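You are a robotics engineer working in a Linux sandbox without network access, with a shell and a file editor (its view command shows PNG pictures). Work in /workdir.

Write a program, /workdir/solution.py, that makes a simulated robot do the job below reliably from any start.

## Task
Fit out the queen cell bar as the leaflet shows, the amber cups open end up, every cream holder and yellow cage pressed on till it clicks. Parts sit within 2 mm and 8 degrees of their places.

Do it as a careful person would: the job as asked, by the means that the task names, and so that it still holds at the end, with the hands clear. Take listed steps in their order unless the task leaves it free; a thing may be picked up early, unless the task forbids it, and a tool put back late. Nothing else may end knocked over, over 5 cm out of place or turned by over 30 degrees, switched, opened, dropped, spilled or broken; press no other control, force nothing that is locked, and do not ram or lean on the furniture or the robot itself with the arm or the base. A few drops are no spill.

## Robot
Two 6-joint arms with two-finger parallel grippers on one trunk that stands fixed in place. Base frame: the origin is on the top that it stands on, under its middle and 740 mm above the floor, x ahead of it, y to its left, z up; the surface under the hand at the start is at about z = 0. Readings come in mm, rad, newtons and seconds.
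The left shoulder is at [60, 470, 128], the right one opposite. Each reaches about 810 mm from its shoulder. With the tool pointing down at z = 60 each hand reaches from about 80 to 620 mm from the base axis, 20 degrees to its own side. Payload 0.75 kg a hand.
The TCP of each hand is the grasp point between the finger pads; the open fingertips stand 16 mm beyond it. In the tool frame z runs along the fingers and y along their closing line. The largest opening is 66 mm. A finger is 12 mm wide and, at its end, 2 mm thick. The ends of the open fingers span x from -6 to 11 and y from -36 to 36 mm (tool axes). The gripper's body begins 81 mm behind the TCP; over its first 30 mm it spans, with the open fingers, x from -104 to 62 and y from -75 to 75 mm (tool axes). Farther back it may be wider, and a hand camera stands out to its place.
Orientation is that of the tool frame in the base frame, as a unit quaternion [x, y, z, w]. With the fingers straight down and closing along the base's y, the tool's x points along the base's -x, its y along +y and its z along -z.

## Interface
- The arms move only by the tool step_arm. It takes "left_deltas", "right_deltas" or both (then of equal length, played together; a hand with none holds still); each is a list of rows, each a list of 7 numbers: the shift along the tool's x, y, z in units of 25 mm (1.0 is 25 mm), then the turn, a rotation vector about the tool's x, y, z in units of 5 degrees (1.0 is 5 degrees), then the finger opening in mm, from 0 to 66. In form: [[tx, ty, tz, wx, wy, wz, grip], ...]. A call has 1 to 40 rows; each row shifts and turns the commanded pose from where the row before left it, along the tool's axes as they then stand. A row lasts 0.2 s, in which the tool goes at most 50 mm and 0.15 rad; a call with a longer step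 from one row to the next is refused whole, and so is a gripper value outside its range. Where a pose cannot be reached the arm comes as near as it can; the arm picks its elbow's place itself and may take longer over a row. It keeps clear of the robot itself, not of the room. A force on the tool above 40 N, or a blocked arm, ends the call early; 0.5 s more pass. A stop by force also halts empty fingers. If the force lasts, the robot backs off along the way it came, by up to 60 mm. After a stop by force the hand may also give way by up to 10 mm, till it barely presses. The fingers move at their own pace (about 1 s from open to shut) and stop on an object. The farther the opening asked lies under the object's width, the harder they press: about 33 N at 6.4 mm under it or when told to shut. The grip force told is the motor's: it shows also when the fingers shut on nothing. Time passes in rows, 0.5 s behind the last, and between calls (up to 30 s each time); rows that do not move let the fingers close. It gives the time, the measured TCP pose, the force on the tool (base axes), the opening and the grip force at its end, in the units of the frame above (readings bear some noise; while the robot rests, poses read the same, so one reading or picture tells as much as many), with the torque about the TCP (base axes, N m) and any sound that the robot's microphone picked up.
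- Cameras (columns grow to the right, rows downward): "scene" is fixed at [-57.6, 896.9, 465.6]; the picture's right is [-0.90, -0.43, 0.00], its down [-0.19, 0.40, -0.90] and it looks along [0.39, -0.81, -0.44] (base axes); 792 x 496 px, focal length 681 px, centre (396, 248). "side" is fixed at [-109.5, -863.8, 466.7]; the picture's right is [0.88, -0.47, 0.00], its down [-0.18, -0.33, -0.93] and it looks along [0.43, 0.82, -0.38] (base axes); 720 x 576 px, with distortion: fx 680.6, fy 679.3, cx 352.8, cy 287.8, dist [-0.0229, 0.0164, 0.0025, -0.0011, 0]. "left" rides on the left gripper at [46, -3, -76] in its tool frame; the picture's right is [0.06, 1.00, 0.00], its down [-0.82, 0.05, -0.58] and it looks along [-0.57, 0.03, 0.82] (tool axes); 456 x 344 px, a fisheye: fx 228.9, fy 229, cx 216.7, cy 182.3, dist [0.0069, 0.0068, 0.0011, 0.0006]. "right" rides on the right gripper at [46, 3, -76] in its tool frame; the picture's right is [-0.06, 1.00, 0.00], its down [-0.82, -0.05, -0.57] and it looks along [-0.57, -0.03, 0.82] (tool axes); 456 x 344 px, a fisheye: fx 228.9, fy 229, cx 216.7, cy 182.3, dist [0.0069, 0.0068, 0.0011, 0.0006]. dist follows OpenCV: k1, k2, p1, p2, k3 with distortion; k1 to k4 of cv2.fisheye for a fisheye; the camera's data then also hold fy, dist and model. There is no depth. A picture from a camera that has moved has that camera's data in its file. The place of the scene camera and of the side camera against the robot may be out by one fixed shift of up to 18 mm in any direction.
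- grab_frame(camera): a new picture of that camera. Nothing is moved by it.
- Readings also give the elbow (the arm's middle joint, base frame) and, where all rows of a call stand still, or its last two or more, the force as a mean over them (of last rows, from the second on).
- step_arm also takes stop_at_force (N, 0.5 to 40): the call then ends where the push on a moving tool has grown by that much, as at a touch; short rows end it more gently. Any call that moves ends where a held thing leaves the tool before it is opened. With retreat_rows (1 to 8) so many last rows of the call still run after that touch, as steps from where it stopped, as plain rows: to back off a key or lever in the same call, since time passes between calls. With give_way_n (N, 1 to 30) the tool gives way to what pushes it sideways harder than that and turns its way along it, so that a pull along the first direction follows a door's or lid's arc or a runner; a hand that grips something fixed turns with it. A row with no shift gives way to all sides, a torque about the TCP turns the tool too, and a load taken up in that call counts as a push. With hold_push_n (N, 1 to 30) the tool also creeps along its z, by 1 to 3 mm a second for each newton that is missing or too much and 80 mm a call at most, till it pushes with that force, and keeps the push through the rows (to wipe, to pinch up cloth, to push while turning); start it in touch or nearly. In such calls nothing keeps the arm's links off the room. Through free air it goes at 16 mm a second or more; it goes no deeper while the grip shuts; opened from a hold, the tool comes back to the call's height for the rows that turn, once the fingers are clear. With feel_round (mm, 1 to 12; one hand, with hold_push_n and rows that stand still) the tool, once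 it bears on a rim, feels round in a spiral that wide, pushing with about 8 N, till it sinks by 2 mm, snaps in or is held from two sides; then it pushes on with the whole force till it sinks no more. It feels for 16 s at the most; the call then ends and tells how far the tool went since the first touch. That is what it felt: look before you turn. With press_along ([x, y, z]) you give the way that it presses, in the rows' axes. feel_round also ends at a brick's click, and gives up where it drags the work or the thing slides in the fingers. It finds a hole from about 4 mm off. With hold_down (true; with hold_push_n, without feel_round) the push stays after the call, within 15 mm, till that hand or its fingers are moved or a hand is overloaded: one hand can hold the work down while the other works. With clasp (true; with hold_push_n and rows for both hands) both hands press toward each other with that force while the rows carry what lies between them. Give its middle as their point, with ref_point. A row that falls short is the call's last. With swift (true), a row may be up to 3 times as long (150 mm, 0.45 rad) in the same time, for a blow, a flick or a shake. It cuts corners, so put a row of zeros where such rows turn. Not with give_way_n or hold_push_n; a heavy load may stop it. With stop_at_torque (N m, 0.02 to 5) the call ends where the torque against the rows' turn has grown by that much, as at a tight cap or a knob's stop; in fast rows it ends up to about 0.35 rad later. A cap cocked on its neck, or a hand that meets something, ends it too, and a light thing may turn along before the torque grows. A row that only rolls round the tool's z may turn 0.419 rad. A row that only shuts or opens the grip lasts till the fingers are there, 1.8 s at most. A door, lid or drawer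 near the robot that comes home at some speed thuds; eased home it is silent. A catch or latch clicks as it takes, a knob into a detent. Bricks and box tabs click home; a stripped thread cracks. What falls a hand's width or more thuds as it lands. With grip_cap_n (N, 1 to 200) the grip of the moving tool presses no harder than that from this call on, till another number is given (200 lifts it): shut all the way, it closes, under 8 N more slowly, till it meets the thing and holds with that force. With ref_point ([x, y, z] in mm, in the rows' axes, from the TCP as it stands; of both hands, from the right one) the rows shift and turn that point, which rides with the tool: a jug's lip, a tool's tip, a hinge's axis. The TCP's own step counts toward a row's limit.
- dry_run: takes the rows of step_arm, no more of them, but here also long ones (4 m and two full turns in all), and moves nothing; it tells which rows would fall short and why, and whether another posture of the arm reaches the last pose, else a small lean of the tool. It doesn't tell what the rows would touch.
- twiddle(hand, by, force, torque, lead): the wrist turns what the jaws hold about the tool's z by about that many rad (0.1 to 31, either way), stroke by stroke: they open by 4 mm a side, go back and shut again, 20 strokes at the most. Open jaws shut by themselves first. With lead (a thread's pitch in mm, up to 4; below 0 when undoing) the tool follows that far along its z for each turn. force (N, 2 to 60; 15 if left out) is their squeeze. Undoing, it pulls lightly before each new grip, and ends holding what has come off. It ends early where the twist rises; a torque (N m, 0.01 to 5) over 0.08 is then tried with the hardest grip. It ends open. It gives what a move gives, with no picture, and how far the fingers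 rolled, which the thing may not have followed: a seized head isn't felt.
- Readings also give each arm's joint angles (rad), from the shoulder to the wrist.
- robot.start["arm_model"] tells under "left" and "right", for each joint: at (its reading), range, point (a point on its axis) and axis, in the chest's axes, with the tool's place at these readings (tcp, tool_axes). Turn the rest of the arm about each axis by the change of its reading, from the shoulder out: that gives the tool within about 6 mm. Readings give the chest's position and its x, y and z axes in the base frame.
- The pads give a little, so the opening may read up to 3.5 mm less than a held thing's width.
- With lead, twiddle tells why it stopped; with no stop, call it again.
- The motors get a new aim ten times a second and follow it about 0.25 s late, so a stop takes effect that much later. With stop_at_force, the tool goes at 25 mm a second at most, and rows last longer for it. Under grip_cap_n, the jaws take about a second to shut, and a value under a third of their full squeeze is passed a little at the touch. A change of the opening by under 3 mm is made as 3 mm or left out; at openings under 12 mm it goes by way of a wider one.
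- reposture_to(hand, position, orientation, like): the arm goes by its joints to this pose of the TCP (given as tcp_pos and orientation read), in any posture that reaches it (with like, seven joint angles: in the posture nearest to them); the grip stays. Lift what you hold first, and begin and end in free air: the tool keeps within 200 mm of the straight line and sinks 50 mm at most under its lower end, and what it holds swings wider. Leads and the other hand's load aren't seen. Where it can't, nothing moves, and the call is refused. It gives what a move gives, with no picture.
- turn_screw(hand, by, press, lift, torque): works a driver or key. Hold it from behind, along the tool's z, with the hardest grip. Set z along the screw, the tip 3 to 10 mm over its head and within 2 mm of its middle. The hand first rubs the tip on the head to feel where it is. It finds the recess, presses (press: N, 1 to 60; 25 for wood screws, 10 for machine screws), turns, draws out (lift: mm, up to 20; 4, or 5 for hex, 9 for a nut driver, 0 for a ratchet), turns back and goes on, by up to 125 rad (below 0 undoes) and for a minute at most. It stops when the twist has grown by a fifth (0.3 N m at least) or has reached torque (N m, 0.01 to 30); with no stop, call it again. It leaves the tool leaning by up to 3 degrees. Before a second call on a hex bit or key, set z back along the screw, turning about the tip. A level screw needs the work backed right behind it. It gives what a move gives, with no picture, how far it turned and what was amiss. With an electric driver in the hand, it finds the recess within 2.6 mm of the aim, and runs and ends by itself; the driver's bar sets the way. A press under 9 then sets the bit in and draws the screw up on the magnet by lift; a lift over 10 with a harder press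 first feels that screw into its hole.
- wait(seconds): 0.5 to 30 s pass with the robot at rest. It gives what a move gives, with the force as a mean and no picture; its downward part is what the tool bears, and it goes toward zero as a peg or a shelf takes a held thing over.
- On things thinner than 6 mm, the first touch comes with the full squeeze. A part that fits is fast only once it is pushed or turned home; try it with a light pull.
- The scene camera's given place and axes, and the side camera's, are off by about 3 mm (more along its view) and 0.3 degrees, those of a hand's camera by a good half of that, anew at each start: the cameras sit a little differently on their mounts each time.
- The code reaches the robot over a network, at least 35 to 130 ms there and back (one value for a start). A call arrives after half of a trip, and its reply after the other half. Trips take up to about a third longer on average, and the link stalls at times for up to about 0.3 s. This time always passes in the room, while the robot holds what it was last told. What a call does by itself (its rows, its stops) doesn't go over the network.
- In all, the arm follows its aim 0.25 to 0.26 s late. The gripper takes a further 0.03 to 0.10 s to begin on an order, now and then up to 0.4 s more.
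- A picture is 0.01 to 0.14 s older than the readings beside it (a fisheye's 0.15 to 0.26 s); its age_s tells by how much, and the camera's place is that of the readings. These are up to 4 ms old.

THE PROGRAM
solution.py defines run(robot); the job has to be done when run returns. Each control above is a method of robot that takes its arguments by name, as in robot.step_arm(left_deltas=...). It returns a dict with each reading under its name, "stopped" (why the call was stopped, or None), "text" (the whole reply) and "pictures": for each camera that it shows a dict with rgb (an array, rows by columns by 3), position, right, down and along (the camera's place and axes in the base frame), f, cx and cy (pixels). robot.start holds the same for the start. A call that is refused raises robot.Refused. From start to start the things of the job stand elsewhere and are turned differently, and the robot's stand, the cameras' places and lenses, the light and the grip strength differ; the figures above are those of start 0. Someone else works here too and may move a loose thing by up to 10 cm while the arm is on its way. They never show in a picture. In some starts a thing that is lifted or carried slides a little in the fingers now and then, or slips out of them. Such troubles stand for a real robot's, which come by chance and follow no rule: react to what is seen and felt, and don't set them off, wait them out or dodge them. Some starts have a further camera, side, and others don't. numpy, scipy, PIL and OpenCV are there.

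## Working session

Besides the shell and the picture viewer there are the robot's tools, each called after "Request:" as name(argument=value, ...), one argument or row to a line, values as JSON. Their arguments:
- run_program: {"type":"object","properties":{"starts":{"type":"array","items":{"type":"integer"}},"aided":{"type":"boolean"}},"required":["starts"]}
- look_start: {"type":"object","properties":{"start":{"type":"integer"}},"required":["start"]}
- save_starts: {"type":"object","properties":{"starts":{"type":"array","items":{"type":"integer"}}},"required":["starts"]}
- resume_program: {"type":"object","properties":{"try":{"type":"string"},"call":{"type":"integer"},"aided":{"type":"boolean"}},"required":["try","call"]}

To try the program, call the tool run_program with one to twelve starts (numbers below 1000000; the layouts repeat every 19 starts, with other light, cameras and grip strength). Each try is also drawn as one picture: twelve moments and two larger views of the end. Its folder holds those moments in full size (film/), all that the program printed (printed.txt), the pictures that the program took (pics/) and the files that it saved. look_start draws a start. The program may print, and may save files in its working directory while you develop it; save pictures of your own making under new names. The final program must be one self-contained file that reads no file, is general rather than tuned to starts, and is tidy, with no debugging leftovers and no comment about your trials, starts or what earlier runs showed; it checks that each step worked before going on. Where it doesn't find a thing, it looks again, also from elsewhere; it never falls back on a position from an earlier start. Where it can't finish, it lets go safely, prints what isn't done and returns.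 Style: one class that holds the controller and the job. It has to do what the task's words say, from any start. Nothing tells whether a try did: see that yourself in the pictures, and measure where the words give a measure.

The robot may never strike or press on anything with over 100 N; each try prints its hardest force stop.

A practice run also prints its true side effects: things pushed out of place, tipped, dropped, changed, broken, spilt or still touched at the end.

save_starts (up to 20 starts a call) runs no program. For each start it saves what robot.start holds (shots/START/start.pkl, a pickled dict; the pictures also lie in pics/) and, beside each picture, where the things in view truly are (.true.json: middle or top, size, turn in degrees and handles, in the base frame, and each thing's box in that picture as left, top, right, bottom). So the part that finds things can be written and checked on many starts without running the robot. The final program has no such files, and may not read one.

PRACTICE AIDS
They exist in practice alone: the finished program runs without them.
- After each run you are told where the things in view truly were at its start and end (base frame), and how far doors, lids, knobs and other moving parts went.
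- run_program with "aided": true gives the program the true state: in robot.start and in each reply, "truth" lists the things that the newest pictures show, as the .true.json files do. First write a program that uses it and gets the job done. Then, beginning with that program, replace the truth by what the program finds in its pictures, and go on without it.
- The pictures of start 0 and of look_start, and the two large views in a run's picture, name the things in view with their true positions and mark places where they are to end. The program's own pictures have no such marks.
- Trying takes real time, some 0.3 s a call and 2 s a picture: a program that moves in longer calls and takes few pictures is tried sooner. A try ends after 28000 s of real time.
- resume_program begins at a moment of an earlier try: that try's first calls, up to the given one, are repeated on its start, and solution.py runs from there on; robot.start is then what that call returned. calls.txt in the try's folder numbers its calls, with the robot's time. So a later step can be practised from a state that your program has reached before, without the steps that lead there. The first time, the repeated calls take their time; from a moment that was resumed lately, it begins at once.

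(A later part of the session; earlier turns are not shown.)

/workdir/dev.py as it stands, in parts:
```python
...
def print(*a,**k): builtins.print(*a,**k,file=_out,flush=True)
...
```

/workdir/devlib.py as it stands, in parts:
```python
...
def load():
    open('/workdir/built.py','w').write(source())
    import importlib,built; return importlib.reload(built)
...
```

```bash
cd /workdir; cat src/40_plan.py src/50_parts.py src/60_survey.py
```

```text
    # ------------------------------------------------------------------ keeping clear

    def obstacles(self, leave_out=None):
        """Boxes round all that stands on the table, but for one part or socket."""
        boxes = [box([0, 0, 0], np.eye(3), [48, 48, 55]), box([0, 0, 70], np.eye(3), [33, 33, 60]),
                 box([-75, 0, 330], about(EY, -20), [22, 22, 220])]
        boxes += [box(arm.shoulder * [1, 1, 0], np.eye(3), [100, 100, 15]) for arm in self.arms.values()]
        boxes += [box(arm.shoulder * [1, 1, 0], np.eye(3), [62, 62, 165]) for arm in self.arms.values()]
        boxes += [each for fixture in self.fixtures.values() for each in fixture.boxes]
        if self.jig is not None:
            origin, axes = self.jig_frame(self.jig)
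            boxes += [box(origin + axes @ [0, y, top / 2], axes, [half_x, half_y, top / 2])
                      for y, half_x, half_y, _, top in self.jig_blocks(leave_out)]
        for part in self.parts:
            if part is not leave_out:
                shape = SHAPES[part.kind]
                half = np.array([shape.radius, shape.radius, shape.half]) + part.doubt
                boxes.append(box(part.centre, frame_of(part.axis), half))
        return np.array(boxes)

    def jig_blocks(self, leave_out=None):
        """The jig's boxes, with those round its clamp screws and round what stands on each socket."""
        blocks = [*JIG_BOXES, *([y, 28, 8, 0, PLATE_TOP + 7] for y in JIG_BOXES[6:, 0])]
        return blocks + [block for socket in self.sockets if socket is not leave_out for block in self.stack_blocks(socket)]

    @staticmethod
    def stack_blocks(socket):
        shapes = [SHAPES[kind] for kind in socket.stack]
        return [[socket.y, 7, 7, PLATE_TOP, PLATE_TOP + 7]] + [
            [socket.y, shape.radius, shape.radius, PLATE_TOP, PLATE_TOP + shape.seat + shape.half] for shape in shapes]

    def clearance(self, arm, q, boxes, opening, load=None):
        """The least distance of the arm, its hand and its load from the table, the boxes and its own links."""
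        place, axes, joints, _ = self.chain(arm, q + self.joint_errors(arm, q))
        hull = hand_hull(opening)
        if load:
            shape = SHAPES[load.kind]
            rims = load.centre + rim_points(load.axis, shape.radius, shape.half)
            hull = np.r_[hull, np.c_[rims, np.ones(len(rims))]]
        hand = place + hull[:, :3] @ axes.T
        shoulder, elbow, wrist = joints[1], joints[2], joints[4]
        points = np.r_[hand, np.linspace(elbow, wrist, 9), np.linspace(wrist, place - 150 * axes[:, 2], 3)]
        radii = np.r_[hull[:, 3], np.full(12, 45.0)]
        room = np.minimum(points[:, 2], distances(points, boxes)) - radii
        links = np.array([box((a + b) / 2, frame_of(b - a), [20, 20, np.linalg.norm(b - a) / 2 - 30])
                          for a, b in ((shoulder, elbow), (elbow, wrist))])
        return min(room.min(), distances(hand, links).min() + 5)

    def strain(self, arm, q):
        """A cost for joints near their limits, a straight wrist or elbow, and a rolled forearm."""
        margin = min((q - arm.limits[:, 0]).min(), (arm.limits[:, 1] - q).min())
        wrist, elbow = q[4], q[2] - arm.crank
        if margin < 0.06 or wrist < 0.25 or elbow < 0.2:
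            return np.inf
        return 12 * (max(0.25 - margin, 0) + max(0.5 - wrist, 0) + max(0.5 - elbow, 0)) + 0.6 * abs(q[3])

    def stance(self, arm, place, axes, boxes, opening, rise=APPROACH, least=0.5):
        """The posture, with its cost, in which the arm can go down to a pose from just above it; or None."""
        q = self.solve(arm, place, axes)
        above = self.solve(arm, place + rise * UP, axes) if rise and q is not None else q
        if above is None or np.abs(above - q).max() > 0.7:
            return None
        cost = max(self.strain(arm, q), self.strain(arm, above))
        rooms = []
        for each in [q, above] if rise else [q]:
            rooms.append(self.clearance(arm, each, boxes, opening) if cost < np.inf else -np.inf)
            if rooms[-1] < least:
                return None
        cost += max(4 - rooms[0], 0) * 0.5 + max(15 - rooms[-1], 0) * 0.1 + 0.15 * np.abs(q - arm.q).sum()
        return Record(cost=cost, arm=arm, q=q, above=above, place=place, axes=axes)

    def route(self, arm, goal):
        """The corners of a clear way through the joints' space to these readings, as low as may be."""
        boxes, start = self.obstacles(), arm.q
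        opening = round(max(arm.grip, self.opening(arm)))
        ends = [self.clearance(arm, q, boxes, opening, arm.held) for q in (start, goal)]
        need = min(12.0, min(ends) - 2)
        for detour in DETOURS:
            corners = [np.clip(q + detour, *(arm.limits + [0.05, -0.05]).T) for q in (start, goal)] + [goal]
            path = (q for a, b in zip([start] + corners, corners) for q in self.between(arm, a, b, step=14.0))
            if all(self.clearance(arm, q, boxes, opening, arm.held) >= need for q in path):
                return corners if detour.any() else [goal]
        raise Setback("no clear way was found")

    def travel(self, arm, goal):
        """Takes the arm through free air to these readings, the other arm being out of the way."""
        other = self.arms[HANDS[1 - HANDS.index(arm.hand)]]
        if not other.parked and goal is not arm.home:
            self.park(other)
        arm.parked = False
        corners = self.route(arm, goal)
        self.send(arm, [self.aim_for(arm, q, q - before) for before, q in zip([arm.q] + corners, corners) for _ in range(2)])
        if np.linalg.norm(self.pose(arm)[0] - self.pose(arm, goal)[0]) > 25:
            self.reposture(arm, arm.q)
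            raise Setback("the arm fell short of its goal")

    def park(self, arm):
        self.travel(arm, arm.home)
        arm.parked = True

    def vantages(self, arms, target, ranges, pitches, lean=12.0):
        """Postures from which a camera sees a point above its fingers, lean degrees off the tool's axis."""
        boxes, found = self.obstacles(), []
        sight = about(EY, -lean) @ UP
        for arm, distance, pitch, heading in itertools.product(arms, ranges, pitches, HEADINGS):
            axes = tool_axes(heading, pitch)
            place = target - axes @ (self.mount(arm)[0] + sight * distance)
            stance = self.stance(arm, place, axes, boxes, round(arm.grip), rise=0, least=12)
            if stance:
                stance.sight, stance.distance, stance.pitch = axes @ sight, distance, pitch
                found.append(stance)
        return found

    # ------------------------------------------------------------------ measuring a part

    def cut_patch(self, view, kind, centre, margin):
        """The bit of a picture round a place, straightened: likeness to the kind, and lightness, as local contrasts."""
        shape = SHAPES[kind]
        distance, frame = np.linalg.norm(centre - view.eye), frame_of(centre - view.eye)
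        count = int((np.hypot(shape.radius, shape.half) + margin) / shape.pixel)
        across = np.moveaxis(np.mgrid[-count:count + 1, -count:count + 1], 0, -1) * shape.pixel
        rays = unit(across @ frame[:, :2].T + distance * frame[:, 2])
        pixels = to_pixels(view.lens, rays @ view.axes)
        tones = sample(view.tones, pixels)
        patch = Record(eye=view.eye, rays=rays, across=across @ frame[:, :2].T, shape=shape,
                       free=self.is_free(view, pixels).astype(np.float32)[..., None],
                       softness=max(distance / view.lens.focal[0] / shape.pixel, 0.8))
        patch.cover = blur(patch.free, shape.scale / shape.pixel)[..., None] + 1e-6
        patch.seen = self.contrast(patch, np.dstack([likeness(kind, tones), tones[..., 0]]))
        patch.seen[..., 1] = 0.4 * np.tanh(patch.seen[..., 1] / 0.4)
        return patch

    @staticmethod
    def contrast(patch, layers):
        return (layers - blur(layers * patch.free, patch.shape.scale / patch.shape.pixel) / patch.cover) * patch.free

    def expected(self, patch, centre, axis):
        layers = render(patch.shape, centre, axis, patch.eye, patch.rays, patch.softness)
        return self.contrast(patch, layers).reshape(-1, layers.shape[-1])

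    @staticmethod
    def explain(shape, products, matches):
        """How strong each layer is in the likeness and the lightness, and how much of the picture that explains."""
        strengths, score = [], 0
        for channel, (usual, spread, noise) in enumerate(LAYER_MODELS):
            weight, prior = (shape.pixel / noise) ** 2, spread ** -2.0
            pulled = matches[..., channel] * weight + prior * usual
            strengths.append(pulled @ np.linalg.inv(products * weight + np.diag(prior)))
            score = score + (strengths[-1] * pulled).sum(-1) - prior @ usual ** 2
        return np.stack(strengths, -1), score

    def seek_part(self, view, kind, centre, axes, reach):
        """For each of these axes, the score and place of the best match within reach of a centre."""
        shape, patch, found = SHAPES[kind], self.cut_patch(view, kind, centre, reach + 3), []
        steps = int(reach / shape.pixel)
        inner = np.s_[steps:len(patch.rays) - steps, steps:len(patch.rays) - steps]
        for axis in axes:
            layers = render(shape, centre, axis, patch.eye, patch.rays[inner], patch.softness)
            layers -= blur(layers, shape.scale / shape.pixel)
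            matches = np.array([[cv2.matchTemplate(seen, layer, cv2.TM_CCORR) for seen in cv2.split(patch.seen)]
                                for layer in cv2.split(layers)]).transpose(2, 3, 0, 1)
            scores = self.explain(shape, np.tensordot(layers, layers, [(0, 1)] * 2), matches)[1]
            i, j = np.unravel_index(scores.argmax(), scores.shape)
            middle = len(patch.rays) // 2 - steps
            found.append((scores[i, j], centre + patch.across[middle + i, middle + j], axis))
        return found

    def fit_part(self, views, kind, centre, axis, ways, start=None, rounds=6):
        """Fits a part's pose to pictures. Each row of ways is a shift and a turn by which it may be off, as a spread."""
        shape, ways = SHAPES[kind], np.array(ways, float)

        def pose_of(x):
            return centre + x @ ways[:, :3], turn(x @ ways[:, 3:]) @ axis

        x = np.zeros(len(ways)) if start is None else np.linalg.lstsq(ways[:, :3].T, start - centre, rcond=None)[0]
        patches = [self.cut_patch(view, kind, pose_of(x)[0], 7) for view in views]
        steps = shape.pixel / (np.linalg.norm(ways[:, :3], axis=1) + np.linalg.norm(ways[:, 3:], axis=1) * shape.half)
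        noises = np.array([noise for _, _, noise in LAYER_MODELS]) / shape.pixel
        for turn_number in range(rounds):
            normal, slope, scores, fills = np.eye(len(x)), x.copy(), [], []
            for patch in patches:
                seen, layers = patch.seen.reshape(-1, 2), self.expected(patch, *pose_of(x))
                strengths, score = self.explain(shape, layers.T @ layers, layers.T @ seen)
                changes = np.array([(self.expected(patch, *pose_of(x + step * e)) - layers) @ strengths / noises / step
                                    for step, e in zip(steps * (-1) ** turn_number, np.eye(len(x)))])
                rim = unit(layers[:, -1])[:, None]
                rates = (changes - rim * (changes * rim).sum(1, keepdims=True)).reshape(len(x), -1)
                normal += rates @ rates.T
                slope += rates @ ((layers @ strengths - seen) / noises).ravel()
                scores.append(score)
                fills.append(1 - ((layers @ strengths - seen) ** 2 / noises ** 2).sum() / ((seen / noises) ** 2 + 1e-9).sum())
            x = x - np.clip(1.4 * np.linalg.solve(normal, slope), -4 * steps, 4 * steps)
        return Record(kind=kind, centre=pose_of(x)[0], axis=pose_of(x)[1], doubt=1.0,
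                      score=sum(scores) - x @ x, fill=min(fills), strengths=strengths)

    # ------------------------------------------------------------------ getting to know the table

    def get_ready(self):
        """Learns how each camera sits on its gripper and takes both arms out of the way."""
        for arm in self.arms.values():
            self.reposture(arm, arm.q)
            self.set_grip(arm, 66)
            arm.finger_fit = self.fit_fingers(self.look(arm))
            if arm.finger_fit:
                arm.calibration[10:] = arm.finger_fit.x
            self.park(arm)

    def overview(self, shift=0.0):
        """Pictures of the whole table from above the height of all that stands on it."""
        views = []
        for arm in self.arms.values():
            self.set_grip(arm, 66)
            for x, y, pitch in OVERVIEW_STOPS:
                place = np.array([x + shift, np.sign(arm.shoulder[1]) * (y + shift), 300.0])
                stance = self.stance(arm, place, tool_axes(0, pitch), self.obstacles(), 66, rise=0, least=5)
                if stance:
                    self.travel(arm, stance.q)
                    views.append(self.look(arm))
        return views

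    def sight_jig(self, view, spread=(4, 0.02), search=8):
        """Fits the jig in a picture and lets the calibration learn from it."""
        fit = self.fit_jig(view, self.jig, spread, search)
        if fit:
            self.note_jig(fit)
            self.place_view(view)
        return fit

    def calibrate_arm(self, arm):
        """Looks at the jig from postures as unlike as may be, so that the arm's errors show."""
        seen = []
        for attempt in range(16):
            if attempt in (0, 3):
                stances = [stance for socket in self.sockets[::3] for stance in
                           self.vantages([arm], self.seat(socket), (160, 220, 300) if attempt else (230, 320), (-45, -25, 0, 25))]
            if len(seen) == 11 or not stances:
                break
            novelty = [min([np.linalg.norm((stance.q - q) * [2, 2, 2, 1, 1.5, 0.6]) for q in seen] + [0.8 if attempt < 3 else 2])
                       - 0.2 * stance.cost - stance.distance / 200 for stance in stances]
            stance = stances.pop(int(np.argmax(novelty)))
            self.travel(arm, stance.q)
            view = self.look(arm)
            if self.sight_jig(view, (15, 0.1), 26) if len(seen) < 3 else self.sight_jig(view):
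                seen.append(view.q)
        return len(seen) >= 4
```

```bash
cd /workdir; cat devlib.py dev.py mk.py x2.py o.sh sv.py ds.py; cat x1.py
```

```text
import pickle, glob, sys, time, os, numpy as np
np.set_printoptions(precision=2,suppress=True,linewidth=200)
def source(): return ''.join(open(f).read() for f in sorted(glob.glob('/workdir/src/*.py')))
def load():
    open('/workdir/built.py','w').write(source())
    import importlib,built; return importlib.reload(built)
class Fake:
    def __init__(s,start): s.start=start
from types import SimpleNamespace as Record
from PIL import Image, ImageDraw
from mont import mont
def replay(M,run):
    L=pickle.load(open(f'/workdir/runs/{run}/log.pkl','rb'))
    J=M.QueenCellBar(Fake(L['start']))
    for h,a in J.arms.items():
        if h in L['lens']: a.lens=Record(**L['lens'][h])
        a.calibration=L['cal'][h].copy(); a.finger_fit=Record(x=a.calibration[10:].copy(),information=np.diag([25,25,25,1e7,1e7,1e7]))
    J.jig=L['jig']
    V=[]
    for e in L['views']:
        a=J.arms[e['hand']]
        v=Record(arm=a,lens=a.lens,q=e['q'],image=e['image'].astype(np.float32),opening=e['opening'],e=e)
        V.append(J.place_view(v)); v.tones=J.tones(v)
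    return J,V,L
def pil(v): return Image.fromarray(np.clip(v.image,0,255).astype(np.uint8))


# ---------------- dev helpers
import pickle, time, sys, traceback, builtins
np.set_printoptions(precision=2,suppress=True,linewidth=200)
_out=open('out.txt','w')
def print(*a,**k): builtins.print(*a,**k,file=_out,flush=True)
class Spy:
    def __init__(s,robot):
        s.r=robot; s.start=robot.start; s.heard=[]; s.all={t['name']:t for t in robot.start.get('truth',[])}
        if 'arm_model' not in s.start: s.start={**pickle.load(open('/workdir/shots/0/start.pkl','rb')),**s.start}
        pass; s.Refused=robot.Refused; s.n=0; s.truth=robot.start.get('truth'); s.t=0
    def __getattr__(s,name):
        f=getattr(s.r,name)
        def g(**k):
            rep=f(**k); s.n+=1
            if name=='grab_frame' and 'truth' in rep: s.truth=rep['truth']; s.all.update({t['name']:t for t in s.truth})
            if 't' in rep: s.t=rep['t']
            for l in rep['text'].split('\n'):
                if not l.startswith(('left','right','chest','t:','taken','picture','truth','stops so')) and name!='grab_frame': print('      >>',s.n,l)
            return rep
        return g
class Dev(QueenCellBar):
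    def __init__(s,robot):
        super().__init__(Spy(robot)); s.views=[]
    def look(s,arm,*a,**k):
        v=super().look(arm,*a,**k)
        s.views.append(dict(hand=arm.hand,q=v.q,image=v.image.astype(np.uint8),opening=v.opening,call=s.robot.n,truth=s.robot.truth,
                            cal=arm.calibration.copy(),jig=None if s.jig is None else s.jig.copy(),tag=getattr(s,'tag','')))
        return v
    def dump(s):
        pickle.dump(dict(views=s.views,start={k:v for k,v in s.robot.start.items()},
            lens={h:vars(a.lens) for h,a in s.arms.items() if a.lens},cal={h:a.calibration for h,a in s.arms.items()},jig=s.jig),open('log.pkl','wb'))
    def things(s,name):
        return [t for t in s.robot.truth if name in t['name']]
    def rep(s,arm,tag=''):
        r=s.reply;h=arm.hand
        snd=[l for l in r['text'].split('\n') if 'sound' in l.lower() or 'click' in l.lower()]
        print(f'[{s.robot.n}] t={r["t"]:.1f}',tag,'tcp',s.pose(arm)[0],'cmd-read',s.chain(arm,arm.command)[0]-s.chain(arm,arm.q)[0],'F',r[h+'_ft_force'],'op',r[h+'_opening'],r[h+'_grasp_force'],r['stopped'] or '')
def run(robot):
    d=Dev(robot)
    try: experiment(d)
    except Exception: print(traceback.format_exc())
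    finally: d.dump()
import sys
from devlib import source
open('/workdir/solution.py','w').write(source()+open('/workdir/dev.py').read()+''.join(open(f).read() for f in sys.argv[1:]))
KN={'cream cup holder':'holder','amber cell cup':'cup','yellow roller cage':'cage'}
def true_fixtures(d):
    for n,t in d.robot.all.items():
        c=np.array(t['centre'],float); R=about(UP,t['yaw']); s=np.array(t['size'])/2
        if n=='leaflet':
            R=about(UP,t['yaw']+90); foot=c*[1,1,0]-R[:,0]*96.5; L=R@about(EY,34)
            d.fixtures[n]=Record(boxes=[box(foot+L@[50,0,160],L,[62,222,170]),box([c[0]+220,0,0],np.eye(3),[100,1000,1000])])
        elif 'board' in n: d.fixtures[n]=Record(boxes=[box(c,R,s+[3,3,1])])
def experiment(d):
    d.get_ready(); d.tag='over'; T={}
    true_fixtures(d)
    views=d.overview()
    for e in d.views:
        for t in e['truth']:
            if t['name'] in KN: T[tuple(t['centre'])]=t
    true_fixtures(d)
    d.parts=[Record(kind=KN[t['name']],centre=np.array(t['centre'],float),axis=UP if t['tilt']<45 else about(UP,t['yaw'])@EX,doubt=6.) for t in T.values()]
    seeks=[d.seek_jig(v) for v in views]; print([(round(float(s),2),j) for s,j in seeks if s>.25])
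    d.jig=max(seeks,key=lambda s:s[0])[1]
    for arm in list(d.arms.values())[::-1]:
        d.tag='cal'; n=len(d.jig_sightings); ok=d.calibrate_arm(arm)
        print(arm.hand,ok,np.degrees(arm.calibration[:6]),arm.calibration[6:10]*1e3,arm.calibration[10:13],np.degrees(arm.calibration[13:]),np.array([f.misfit for f in d.jig_sightings[n:]]).round(),d.jig)
    for p in sorted(d.parts,key=lambda p:p.centre[1]):
        d.tag=p.kind; H=np.arange(-180,180,30.)
        try:
            S=d.vantages(d.arms.values(),p.centre,[150,175],[0,-20,15])
            if not S: print('no vantage',p); continue
            s=min(S,key=lambda s:s.cost+.02*abs(s.pitch)+.05*s.distance+s.arm.parked)
            d.travel(s.arm,s.q); v=d.look(s.arm); first=unit(p.centre-v.eye)
            S=d.vantages([s.arm],p.centre,[145,170],[-15,-30,-45,25])
            if not S: print('no vantage2',p); continue
            s=min(S,key=lambda s:s.cost+.05*s.distance+0.3*abs(angle_between(s.sight,first)-42))
            d.travel(s.arm,s.q); v=d.look(s.arm)
        except Setback as e: print(e,p)
    for arm in d.arms.values(): d.park(arm)
    print('calls',d.robot.n,'t',d.robot.t)
cat $(ls -d runs/* | tail -1)/out.txt | sed -e "s/'name': '[a-z ]*', //; s/'size': \[[^]]*\], //; s/'centre': //; s/foot_top_z/z/; s/\.0\([],]\)/\1/g"
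from devlib import *
run=sys.argv[1]; L=pickle.load(open(glob.glob(f'runs/{run}*/log.pkl')[0],'rb'))
idx=eval(sys.argv[2]) if len(sys.argv)>2 else range(len(L['views']))
idx=[i for i in idx if i<len(L['views'])]
cols=int(sys.argv[3]) if len(sys.argv)>3 else 4; sc=float(sys.argv[4]) if len(sys.argv)>4 else .8
box=eval(sys.argv[5]) if len(sys.argv)>5 else None
ims=[Image.fromarray(L['views'][i]['image']) for i in idx]
if box: ims=[i.crop(box) for i in ims]
print(len(L['views']))
mont(ims,'v/a.png',cols,sc,[f"{i} c{L['views'][i]['call']} {L['views'][i]['tag']}" for i in idx])
from devlib import *
import cv2
M=load()
FULL=['020_start2','020_start3','021_start1','021_start8','021_start14','021_start16']
ALL=FULL+['021_start5','021_start9','021_start10']
KN={'cream cup holder':'holder','amber cell cup':'cup','yellow roller cage':'cage'}
def target(J,v):
    "the true part nearest to the aim of a close view"
    c=[t for t in v.e['truth'] if KN.get(t['name'])==v.e['tag']]
    if not c: return None
    R=J.pose(v.arm,v.q)[1]; s=R@M.about(M.EY,-12)@M.UP
    t=min(c,key=lambda t:M.angle_between(s,np.array(t['centre'])-v.eye))
    return t if M.angle_between(s,np.array(t['centre'])-v.eye)<6 else None
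def crop(v,px,r,size=150):
    return Image.fromarray(np.clip(v.image,0,255).astype(np.uint8)).crop((int(px[0]-r),int(px[1]-r),int(px[0]+r),int(px[1]+r))).resize((size,size),Image.BICUBIC)
UP,EX,EY=M.UP,M.EX,M.EY
def free_ways(axis,sxy=10,sz=6,st=.3):
    F=M.frame_of(axis)
    return np.r_[np.c_[np.diag([sxy,sxy,sz]),np.zeros((3,3))],np.c_[np.zeros((2,3)),F[:,:2].T*st]]
def show(J,v,f,size=150,margin=4):
    p=J.cut_patch(v,f.kind,f.centre,margin); lay=J.expected(p,f.centre,f.axis); seen=p.seen.reshape(-1,2)
    s,sc=J.explain(p.shape,lay.T@lay,lay.T@seen); m=(lay@s).reshape(p.seen.shape)
    rgb=M.sample(v.image,M.to_pixels(v.lens,p.rays@v.axes),cv2.INTER_CUBIC)
    out=[rgb,128+p.seen[...,0]*250,128+p.seen[...,1]*400,128+m[...,1]*400]
    return [Image.fromarray(np.clip(o,0,255).astype(np.uint8)).convert('RGB').resize((size,size),Image.BICUBIC) for o in out],s
def pairs(J,V,kind):
    vs=[(v,target(J,v)) for v in V if v.e['tag']==kind]
    return [(a[0],b[0],a[1]) for a,b in zip(vs,vs[1:]) if a[1] and b[1] and a[1]['centre']==b[1]['centre'] and a[0].arm is b[0].arm]
def hyps(kind):
    n=24 if kind=='cage' else 12
    return [UP,-UP]+[M.about(UP,a)@EX for a in np.arange(n)*360/n]
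C=np.array([23.3,3.8,4.4,100,27,96])*1e-3
def top_press(d,arm,S,R,tipp):
    P=S-R@tipp
    d.glide(arm,P+[0,0,12],R,step=5); d.settle(arm,P+[0,0,8],R,tipp,0.7); d.glide(arm,P+[0,0,3],R,step=2); d.settle(arm,P+[0,0,3],R,tipp,0.4); d.look(arm)
    bias=arm.bias.copy(); q0=d.solve(arm,P+[0,0,3],R); down=d.solve(arm,P,R)-q0
    for F in np.arange(0,40,3.):
        here,ax,pts,ja=d.chain(arm,arm.q+d.joint_errors(arm,arm.q)); tip=here+ax@tipp
        q=d.solve(arm,np.r_[S[:2],tip[2]-1]-R@tipp,R)
        push=C*(np.cross(ja,tip-pts)@[0,0,-F/1000])
        cmd=q+d.sag(arm,q)+bias+push+np.clip((q-arm.q)/1e-3,-1,1)*d.slack(arm,q)*.7
        d.send(arm,[cmd],rest=2); p,ax=d.pose(arm)
        print(F,'tip',p+ax@tipp,'rot',np.degrees(turn_of(ax@R.T)),d.reply[arm.hand+'_mean force'],end='');d.look(arm); t=near(d,'cage',S);print(t['centre'],t['tilt'],t['foot_top_z'],near(d,'holder',S)['tilt'])
        if d.reply[arm.hand+'_ft_force'][2]>32: break
    arm.bias=bias; d.send(arm,[arm.q+d.sag(arm,arm.q)+bias]); d.rep(arm,'relax'); arm.bias=bias
    d.glide(arm,P+[0,0,20],R,step=4); d.look(arm); print(near(d,'cage',S),near(d,'holder',S),near(d,'amber',S))
def experiment(d):
    L=pickle.load(open('/workdir/cal0.pkl','rb'))
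    for h,a in d.arms.items(): a.calibration=L['cal'][h].copy(); a.finger_fit=True
    arm=d.arms['right']; S=np.array([300,75,116.]); axes=d.pose(arm)[1]
    d.set_grip(arm,32); d.look(arm); print(near(d,'cage',S))
    d.take(d.robot.step_arm(**{arm.hand+'_deltas':[[*(axes.T@[0,0,.4]),0,0,0,32]]*6})); d.reposture(arm,arm.q); d.look(arm); print(near(d,'cage',S))
    jmove(d,arm,bestq(d,arm,np.array([250,-380,250.]),tool_axes(0)))
    arm=d.arms['left']; d.reposture(arm,arm.q); arm.grip=0; R=tool_axes(-20)
    jmove(d,arm,bestq(d,arm,S+[0,0,70],R))
    top_press(d,arm,S,R,TIP)
```

```bash
cd /workdir; cat t2.py t5.py; ls runs; ls runs/021_start1 | head -30; python3 -c "
import pickle
t=pickle.load(open('truth.pkl','rb'))
print(type(t)); 
k=list(t)[0] if isinstance(t,dict) else 0
print(t[k])
"
```

```text
from devlib import *
import cv2
M=load()
RUNS=['020_start2','020_start3','021_start1','021_start5','021_start8','021_start9','021_start10','021_start14','021_start16']
ims=[]
for run in RUNS:
    J,V,L=replay(M,run)
    cell=4.; xs,ys=np.arange(-100,850,cell),np.arange(-850,700,cell)
    P=np.stack([*np.meshgrid(xs,ys,indexing='ij'),np.zeros((len(xs),len(ys)))],-1)
    acc=np.zeros(P.shape); w=np.zeros(P.shape[:2])
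    for v in V[2:12]:
        px=J.project(v,P); f=J.is_free(v,px)*np.linalg.norm(P-v.eye,axis=-1)**-8
        acc+=M.sample(v.image,px)*f[...,None]; w+=f
    ims.append(Image.fromarray(np.clip(acc/np.maximum(w,1e-40)[...,None],0,255).astype(np.uint8)[::-1,::-1]))
mont(ims,'v/a.png',3,1.25,RUNS)
from ds import *
kind=sys.argv[1]; ims=[];lab=[]; D=[]
for run in FULL:
    J,V,L=replay(M,run)
    for a,b,t in pairs(J,V,kind):
        t0=time.time(); c=np.array(t['centre'],float)
        F=sorted(J.seek_part(a,kind,c,hyps(kind),14),key=lambda f:-f[0])[:4]; t1=time.time()
        fits=[]
        for sc,c1,ax in F:
            c1=a.eye+(c1-a.eye)*(c[2]-a.eye[2])/(c1-a.eye)[2]
            fits.append(J.fit_part([a,b],kind,c1,ax,free_ways(ax)))
        fits.sort(key=lambda f:-f.score); f=fits[0]
        other=max([g.score for g in fits if M.angle_between(g.axis,f.axis)>40]+[0])
        print(run[4:],a.arm.hand[0],'d',f.centre-c,'tilt %.0f/%d az %.0f/%d'%(M.angle_between(f.axis,UP),t['tilt'],M.bearing(f.axis),t['yaw']),'seek %.0f sc %.0f other %.0f fill %.2f'%(F[0][0],f.score,other,f.fill),f.strengths[:,1],'%.1f %.1f'%(t1-t0,time.time()-t1))
        D.append((run,V.index(a) if 0 else [i for i,v in enumerate(V) if v is a][0],f))
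        if len(ims)<48 and (len(D)%3==1 or t['tilt']%90): ims+=show(J,a,f)[0]+show(J,b,f)[0]
pickle.dump(D,open(f'fits_{kind}.pkl','wb'))
mont(ims,'v/a.png',8,1,['']*len(ims))
002_start16
003_start0
004_start0
004_start1
004_start19
005_start1
006_start0
007_start0
008_start0
009_start0
010_start0
011_start0
012_start0
013_start0
014_start0
015_start0
016_start0
017_start0
018_start0
019_start2
020_start2
020_start3
021_start1
021_start10
021_start14
021_start16
021_start5
021_start8
021_start9
calls.txt
film
film.png
log.pkl
out.txt
pics
printed.txt
solution.py
<class 'dict'>
[{'name': 'amber cell cup', 'centre': [529.0, 314.0, 7.0], 'size': [12.0, 12.0, 13.0], 'yaw': -157.0, 'tilt': 0, 'foot_top_z': [0.0, 13.0]}, {'name': 'amber cell cup', 'centre': [280.0, 326.0, 12.0], 'size': [12.0, 12.0, 13.0], 'yaw': -144.0, 'tilt': 0, 'foot_top_z': [5.0, 18.0], 'box': [232, 64, 240, 73]}, {'name': 'amber cell cup', 'centre': [267.0, 255.0, 12.0], 'size': [12.0, 12.0, 13.0], 'yaw': -161.0, 'tilt': 0, 'foot_top_z': [5.0, 18.0], 'box': [185, 49, 194, 58]}, {'name': 'amber cell cup', 'centre': [240.0, 212.0, 12.0], 'size': [12.0, 12.0, 13.0], 'yaw': -100.0, 'tilt': 0, 'foot_top_z': [5.0, 18.0], 'box': [156, 28, 168, 37]}, {'name': 'cream cup holder', 'centre': [359.0, 495.0, 8.0], 'size': [22.0, 22.0, 16.0], 'yaw': -147.0, 'tilt': 0, 'foot_top_z': [0.0, 16.0], 'box': [312, 127, 326, 141]}, {'name': 'yellow roller cage', 'centre': [276.0, -359.0, 12.0], 'size': [23.0, 23.0, 68.0], 'yaw': 105.0, 'tilt': 90, 'foot_top_z': [0.0, 23.0]}, {'name': 'cream cup holder', 'centre': [275.0, 463.0, 8.0], 'size': [22.0, 22.0, 16.0], 'yaw': -74.0, 'tilt': 0, 'foot_top_z': [0.0, 16.0], 'box': [310, 77, 326, 93]}, {'name': 'yellow roller cage', 'centre': [422.0, -8.0, 12.0], 'size': [23.0, 23.0, 68.0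], 'yaw': -56.0, 'tilt': 90, 'foot_top_z': [0.0, 23.0], 'box': [34, 119, 62, 148]}, {'name': 'cream cup holder', 'centre': [325.0, 227.0, 13.0], 'size': [22.0, 22.0, 16.0], 'yaw': 38.0, 'tilt': 0, 'foot_top_z': [5.0, 21.0], 'box': [158, 81, 174, 96]}, {'name': 'yellow roller cage', 'centre': [443.0, -408.0, 12.0], 'size': [23.0, 23.0, 68.0], 'yaw': 53.0, 'tilt': 90, 'foot_top_z': [0.0, 23.0], 'box': [-48, 135, -41, 147]}, {'name': 'cream cup holder', 'centre': [414.0, -68.0, 8.0], 'size': [22.0, 22.0, 16.0], 'yaw': 120.0, 'tilt': 0, 'foot_top_z': [0.0, 16.0], 'box': [20, 121, 33, 135]}, {'name': 'yellow roller cage', 'centre': [374.0, -464.0, 12.0], 'size': [23.0, 23.0, 68.0], 'yaw': -100.0, 'tilt': 90, 'foot_top_z': [0.0, 23.0]}, {'name': 'green parts board', 'centre': [283.0, 281.0, 3.0], 'size': [220.0, 120.0, 5.0], 'yaw': -100.0, 'tilt': 0, 'foot_top_z': [0.0, 5.0], 'box': [124, 8, 293, 124]}, {'name': 'leaflet', 'centre': [641.0, 43.0, 133.0], 'size': [420.0, 193.0, 265.0], 'yaw': -99.0, 'tilt': 0, 'foot_top_z': [0.0, 265.0], 'box': [19, 190, 186, 361]}, {'name': 'peg board', 'centre': [360.0, -300.0, 11.0], 'size': [200.0, 50.0, 22.0], 'yaw': -90.0, 'tilt': 0, 'foot_top_z': [0.0, 22.0], 'box': [-45, 81, -7, 125]}]
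```

View /workdir/start0/pics/000_scene.png

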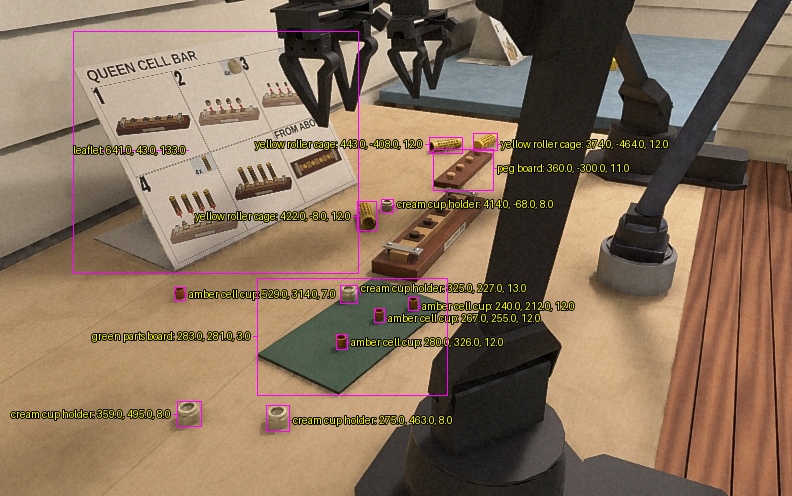

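```bash
cd /workdir; python3 -c "
import pickle
t=pickle.load(open('truth.pkl','rb'))
K={'cream cup holder':'H','amber cell cup':'U','yellow roller cage':'C','green parts board':'green','leaflet':'leaf','peg board':'peg'}
for s,T in t.items():
    o={}
    for e in T:
        k=K.get(e['name'],e['name']); c=[int(x) for x in e['centre']]
        o.setdefault(k,[]).append('%d,%d,%d'%tuple(c)+('' if e['tilt'] in (0,) else '/t%d'%e['tilt'])+('/y%d'%e['yaw'] if k not in 'HU' else ''))
    print(s,' | '.join(k+' '+' '.join(o[k]) for k in sorted(o)))
"; python3 t2.py
```

```text
0 C 276,-359,12/t90/y105 422,-8,12/t90/y-56 443,-408,12/t90/y53 374,-464,12/t90/y-100 | H 359,495,8 275,463,8 325,227,13 414,-68,8 | U 529,314,7 280,326,12 267,255,12 240,212,12 | green 283,281,3/y-100 | leaf 641,43,133/y-99 | peg 360,-300,11/y-90
1 C 465,-151,12/t90/y-60 424,-214,12/t90/y166 200,-342,12/t90/y32 260,-412,11/t90/y-67 | H 322,407,13 408,444,8 321,290,13 376,-55,8 | U 279,399,12 558,266,7 262,300,12 447,248,7 | green 296,320,3/y-100 | peg 277,-272,11/y-87
2 C 316,-432,12/t90/y61 289,-378,12/t90/y-34 302,-262,12/t90/y103 299,-600,12/t90/y117 | H 115,237,8 280,175,13 265,99,13 324,-26,8 | U 243,248,12 220,175,12 220,125,12 344,-74,7 | green 250,150,3/y-90 | leaf 482,-38,133/y-86 | peg 195,-442,11/y-78
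3 C 358,-349,12/t90/y-112 275,-518,12/t90/y56 176,-352,12/t90/y7 186,-224,12/t90/y10 | H 311,315,11/t20 375,222,13 359,169,13 53,80,8 | U 224,326,7 315,224,12 314,174,12 324,72,6/t90 | green 345,198,3/y-91 | leaf 549,48,133/y-83 | peg 308,-362,11/y-86
4 C 306,-191,12/t90/y-79 272,-371,11/t90/y0 317,-349,12/t90/y89 150,-301,12/t90/y82 | H 308,426,8 298,237,13 313,189,13 222,10,8 | U 99,291,7 241,219,12 256,171,12 235,52,7 | green 277,204,3/y-72 | leaf 483,-3,133/y-89 | peg 210,-350,11/y-90
5 C 388,-223,12/t90/y85 338,-109,12/t90/y109 374,-536,12/t90/y-87 375,-317,12/t90/y108 | H 97,209,8 205,140,8 367,184,13 366,-26,8 | U 313,287,12 310,238,12 307,188,12 331,94,8/t25 | green 339,211,3/y-93 | leaf 559,-32,133/y-99 | peg 310,-400,11/y-90
6 C 408,-96,12/t90/y72 398,-487,12/t90/y-65 382,-322,12/t90/y80 269,-409,12/t90/y155 | H 482,279,8 298,187,13 117,-3,8 193,-138,8 | U 266,254,12 258,197,12 241,145,12 285,47,12 | green 295,151,3/y-87 | leaf 571,-136,133/y-93 | peg 320,-468,11/y-95
7 C 298,-524,12/t90/y7 231,-229,12/t90/y107 368,-374,11/t90/y-1 462,-393,12/t90/y175 | H 153,309,8 265,132,13 239,89,13 464,-224,8 | U 240,206,12 226,178,12 188,121,12 434,-2,7 | green 227,126,3/y-121 | leaf 645,-152,133/y-85 | peg 315,-367,11/y-83
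8 C 207,-334,12/t90/y122 338,-405,18/t102/y-15 358,-173,12/t90/y-99 387,-580,12/t90/y89 | H 460,238,8 401,103,13 220,174,8 353,-120,8 | U 261,212,7 341,105,12 339,55,12 337,5,12 | green 370,79,3/y-92 | leaf 588,-22,133/y-79 | peg 314,-504,11/y-73
9 C 255,-93,12/t90/y30 322,-503,12/t90/y102 221,-351,12/t90/y155 246,-296,12/t90/y-133 | H 312,380,8 204,265,13 312,218,8 223,80,8 | U 184,322,12 170,275,12 170,225,12 122,195,6/t90 | green 200,250,3/y-90 | leaf 488,38,133/y-97 | peg 314,-323,11/y-87
10 C 167,-158,12/t90/y163 353,-334,12/t90/y161 319,-420,12/t90/y55 323,-239,12/t90/y116 | H 241,439,11/t21 153,284,8 341,312,13 59,83,8 | U 269,405,12 275,355,12 281,305,12 287,256,12 | green 308,334,3/y-83 | leaf 539,64,133/y-77 | peg 244,-314,11/y-89
11 C 194,-310,12/t90/y-106 389,-161,12/t90/y-127 249,-419,12/t90/y126 200,-210,12/t90/y146 | H 331,458,8 312,302,13 289,253,13 379,70,8 | U 388,207,7 252,299,12 254,249,12 243,209,12 | green 283,276,3/y-87 | leaf 596,-68,133/y-94 | peg 310,-350,11/y-90
12 C 400,-300,12/t90/y-40 414,-236,12/t90/y-96 202,-314,12/t90/y-73 211,-370,12/t90/y163 | H 364,278,8 316,337,8 255,283,13 328,18,8 | U 393,356,7 182,309,12 199,262,12 307,129,7 | green 219,296,3/y-69 | leaf 558,-50,133/y-91 | peg 310,-350,11/y-90
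13 C 277,-465,12/t90/y-50 413,-68,12/t90/y102 437,-335,12/t90/y176 371,-243,12/t90/y-32 | H 157,350,8 355,197,13 454,24,8 369,-179,8 | U 281,286,12 296,207,12 456,97,7 383,48,7 | green 322,177,3/y-99 | leaf 631,-145,133/y-87 | peg 360,-400,11/y-90
14 C 222,-542,18/t102/y139 235,-456,18/t101/y-145 189,-373,12/t90/y-97 400,-446,12/t90/y-17 | H 199,157,8 456,128,8 331,122,13 329,-1,8 | U 265,242,12 299,198,12 271,121,12 168,-15,7 | green 301,147,3/y-89 | leaf 548,-203,133/y-106
15 C 316,-89,12/t90/y-112 246,-439,12/t90/y106 393,-226,12/t90/y139 280,-329,12/t90/y-131 | H 227,330,8 134,198,8 354,178,13 382,11,8 | U 197,193,7 250,209,6/t90 294,183,12 441,41,7 | green 326,205,3/y-95 | leaf 582,-10,133/y-89 | peg 359,-401,11/y-84
16 C 300,-243,11/t90/y-11 290,-605,12/t90/y82 388,-246,12/t90/y-44 357,-178,12/t90/y-76 | H 141,227,8 351,251,13 362,205,13 329,26,8 | U 266,296,6/t90 308,261,12 304,198,12 303,127,12 | green 335,233,3/y-96 | leaf 574,-104,133/y-94
17 C 132,-300,12/t90/y85 370,-413,12/t90/y-73 202,-326,12/t90/y-104 262,-237,12/t90/y-89 | H 253,410,8 208,205,13 191,158,13 285,-132,8 | U 184,281,12 151,225,12 131,155,12 118,131,12 | green 171,192,3/y-110 | leaf 548,-164,133/y-85 | peg 260,-400,11/y-90
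18 C 449,-396,12/t90/y-2 443,-304,12/t90/y82 282,-517,12/t90/y107 209,-235,12/t90/y103 | H 330,308,8 213,315,13 193,156,11/t20 402,92,8 | U 210,442,7 167,271,12 179,197,12 318,16,7 | green 198,279,3/y-63 | leaf 585,-20,133/y-95 | peg 361,-328,11/y-126
```

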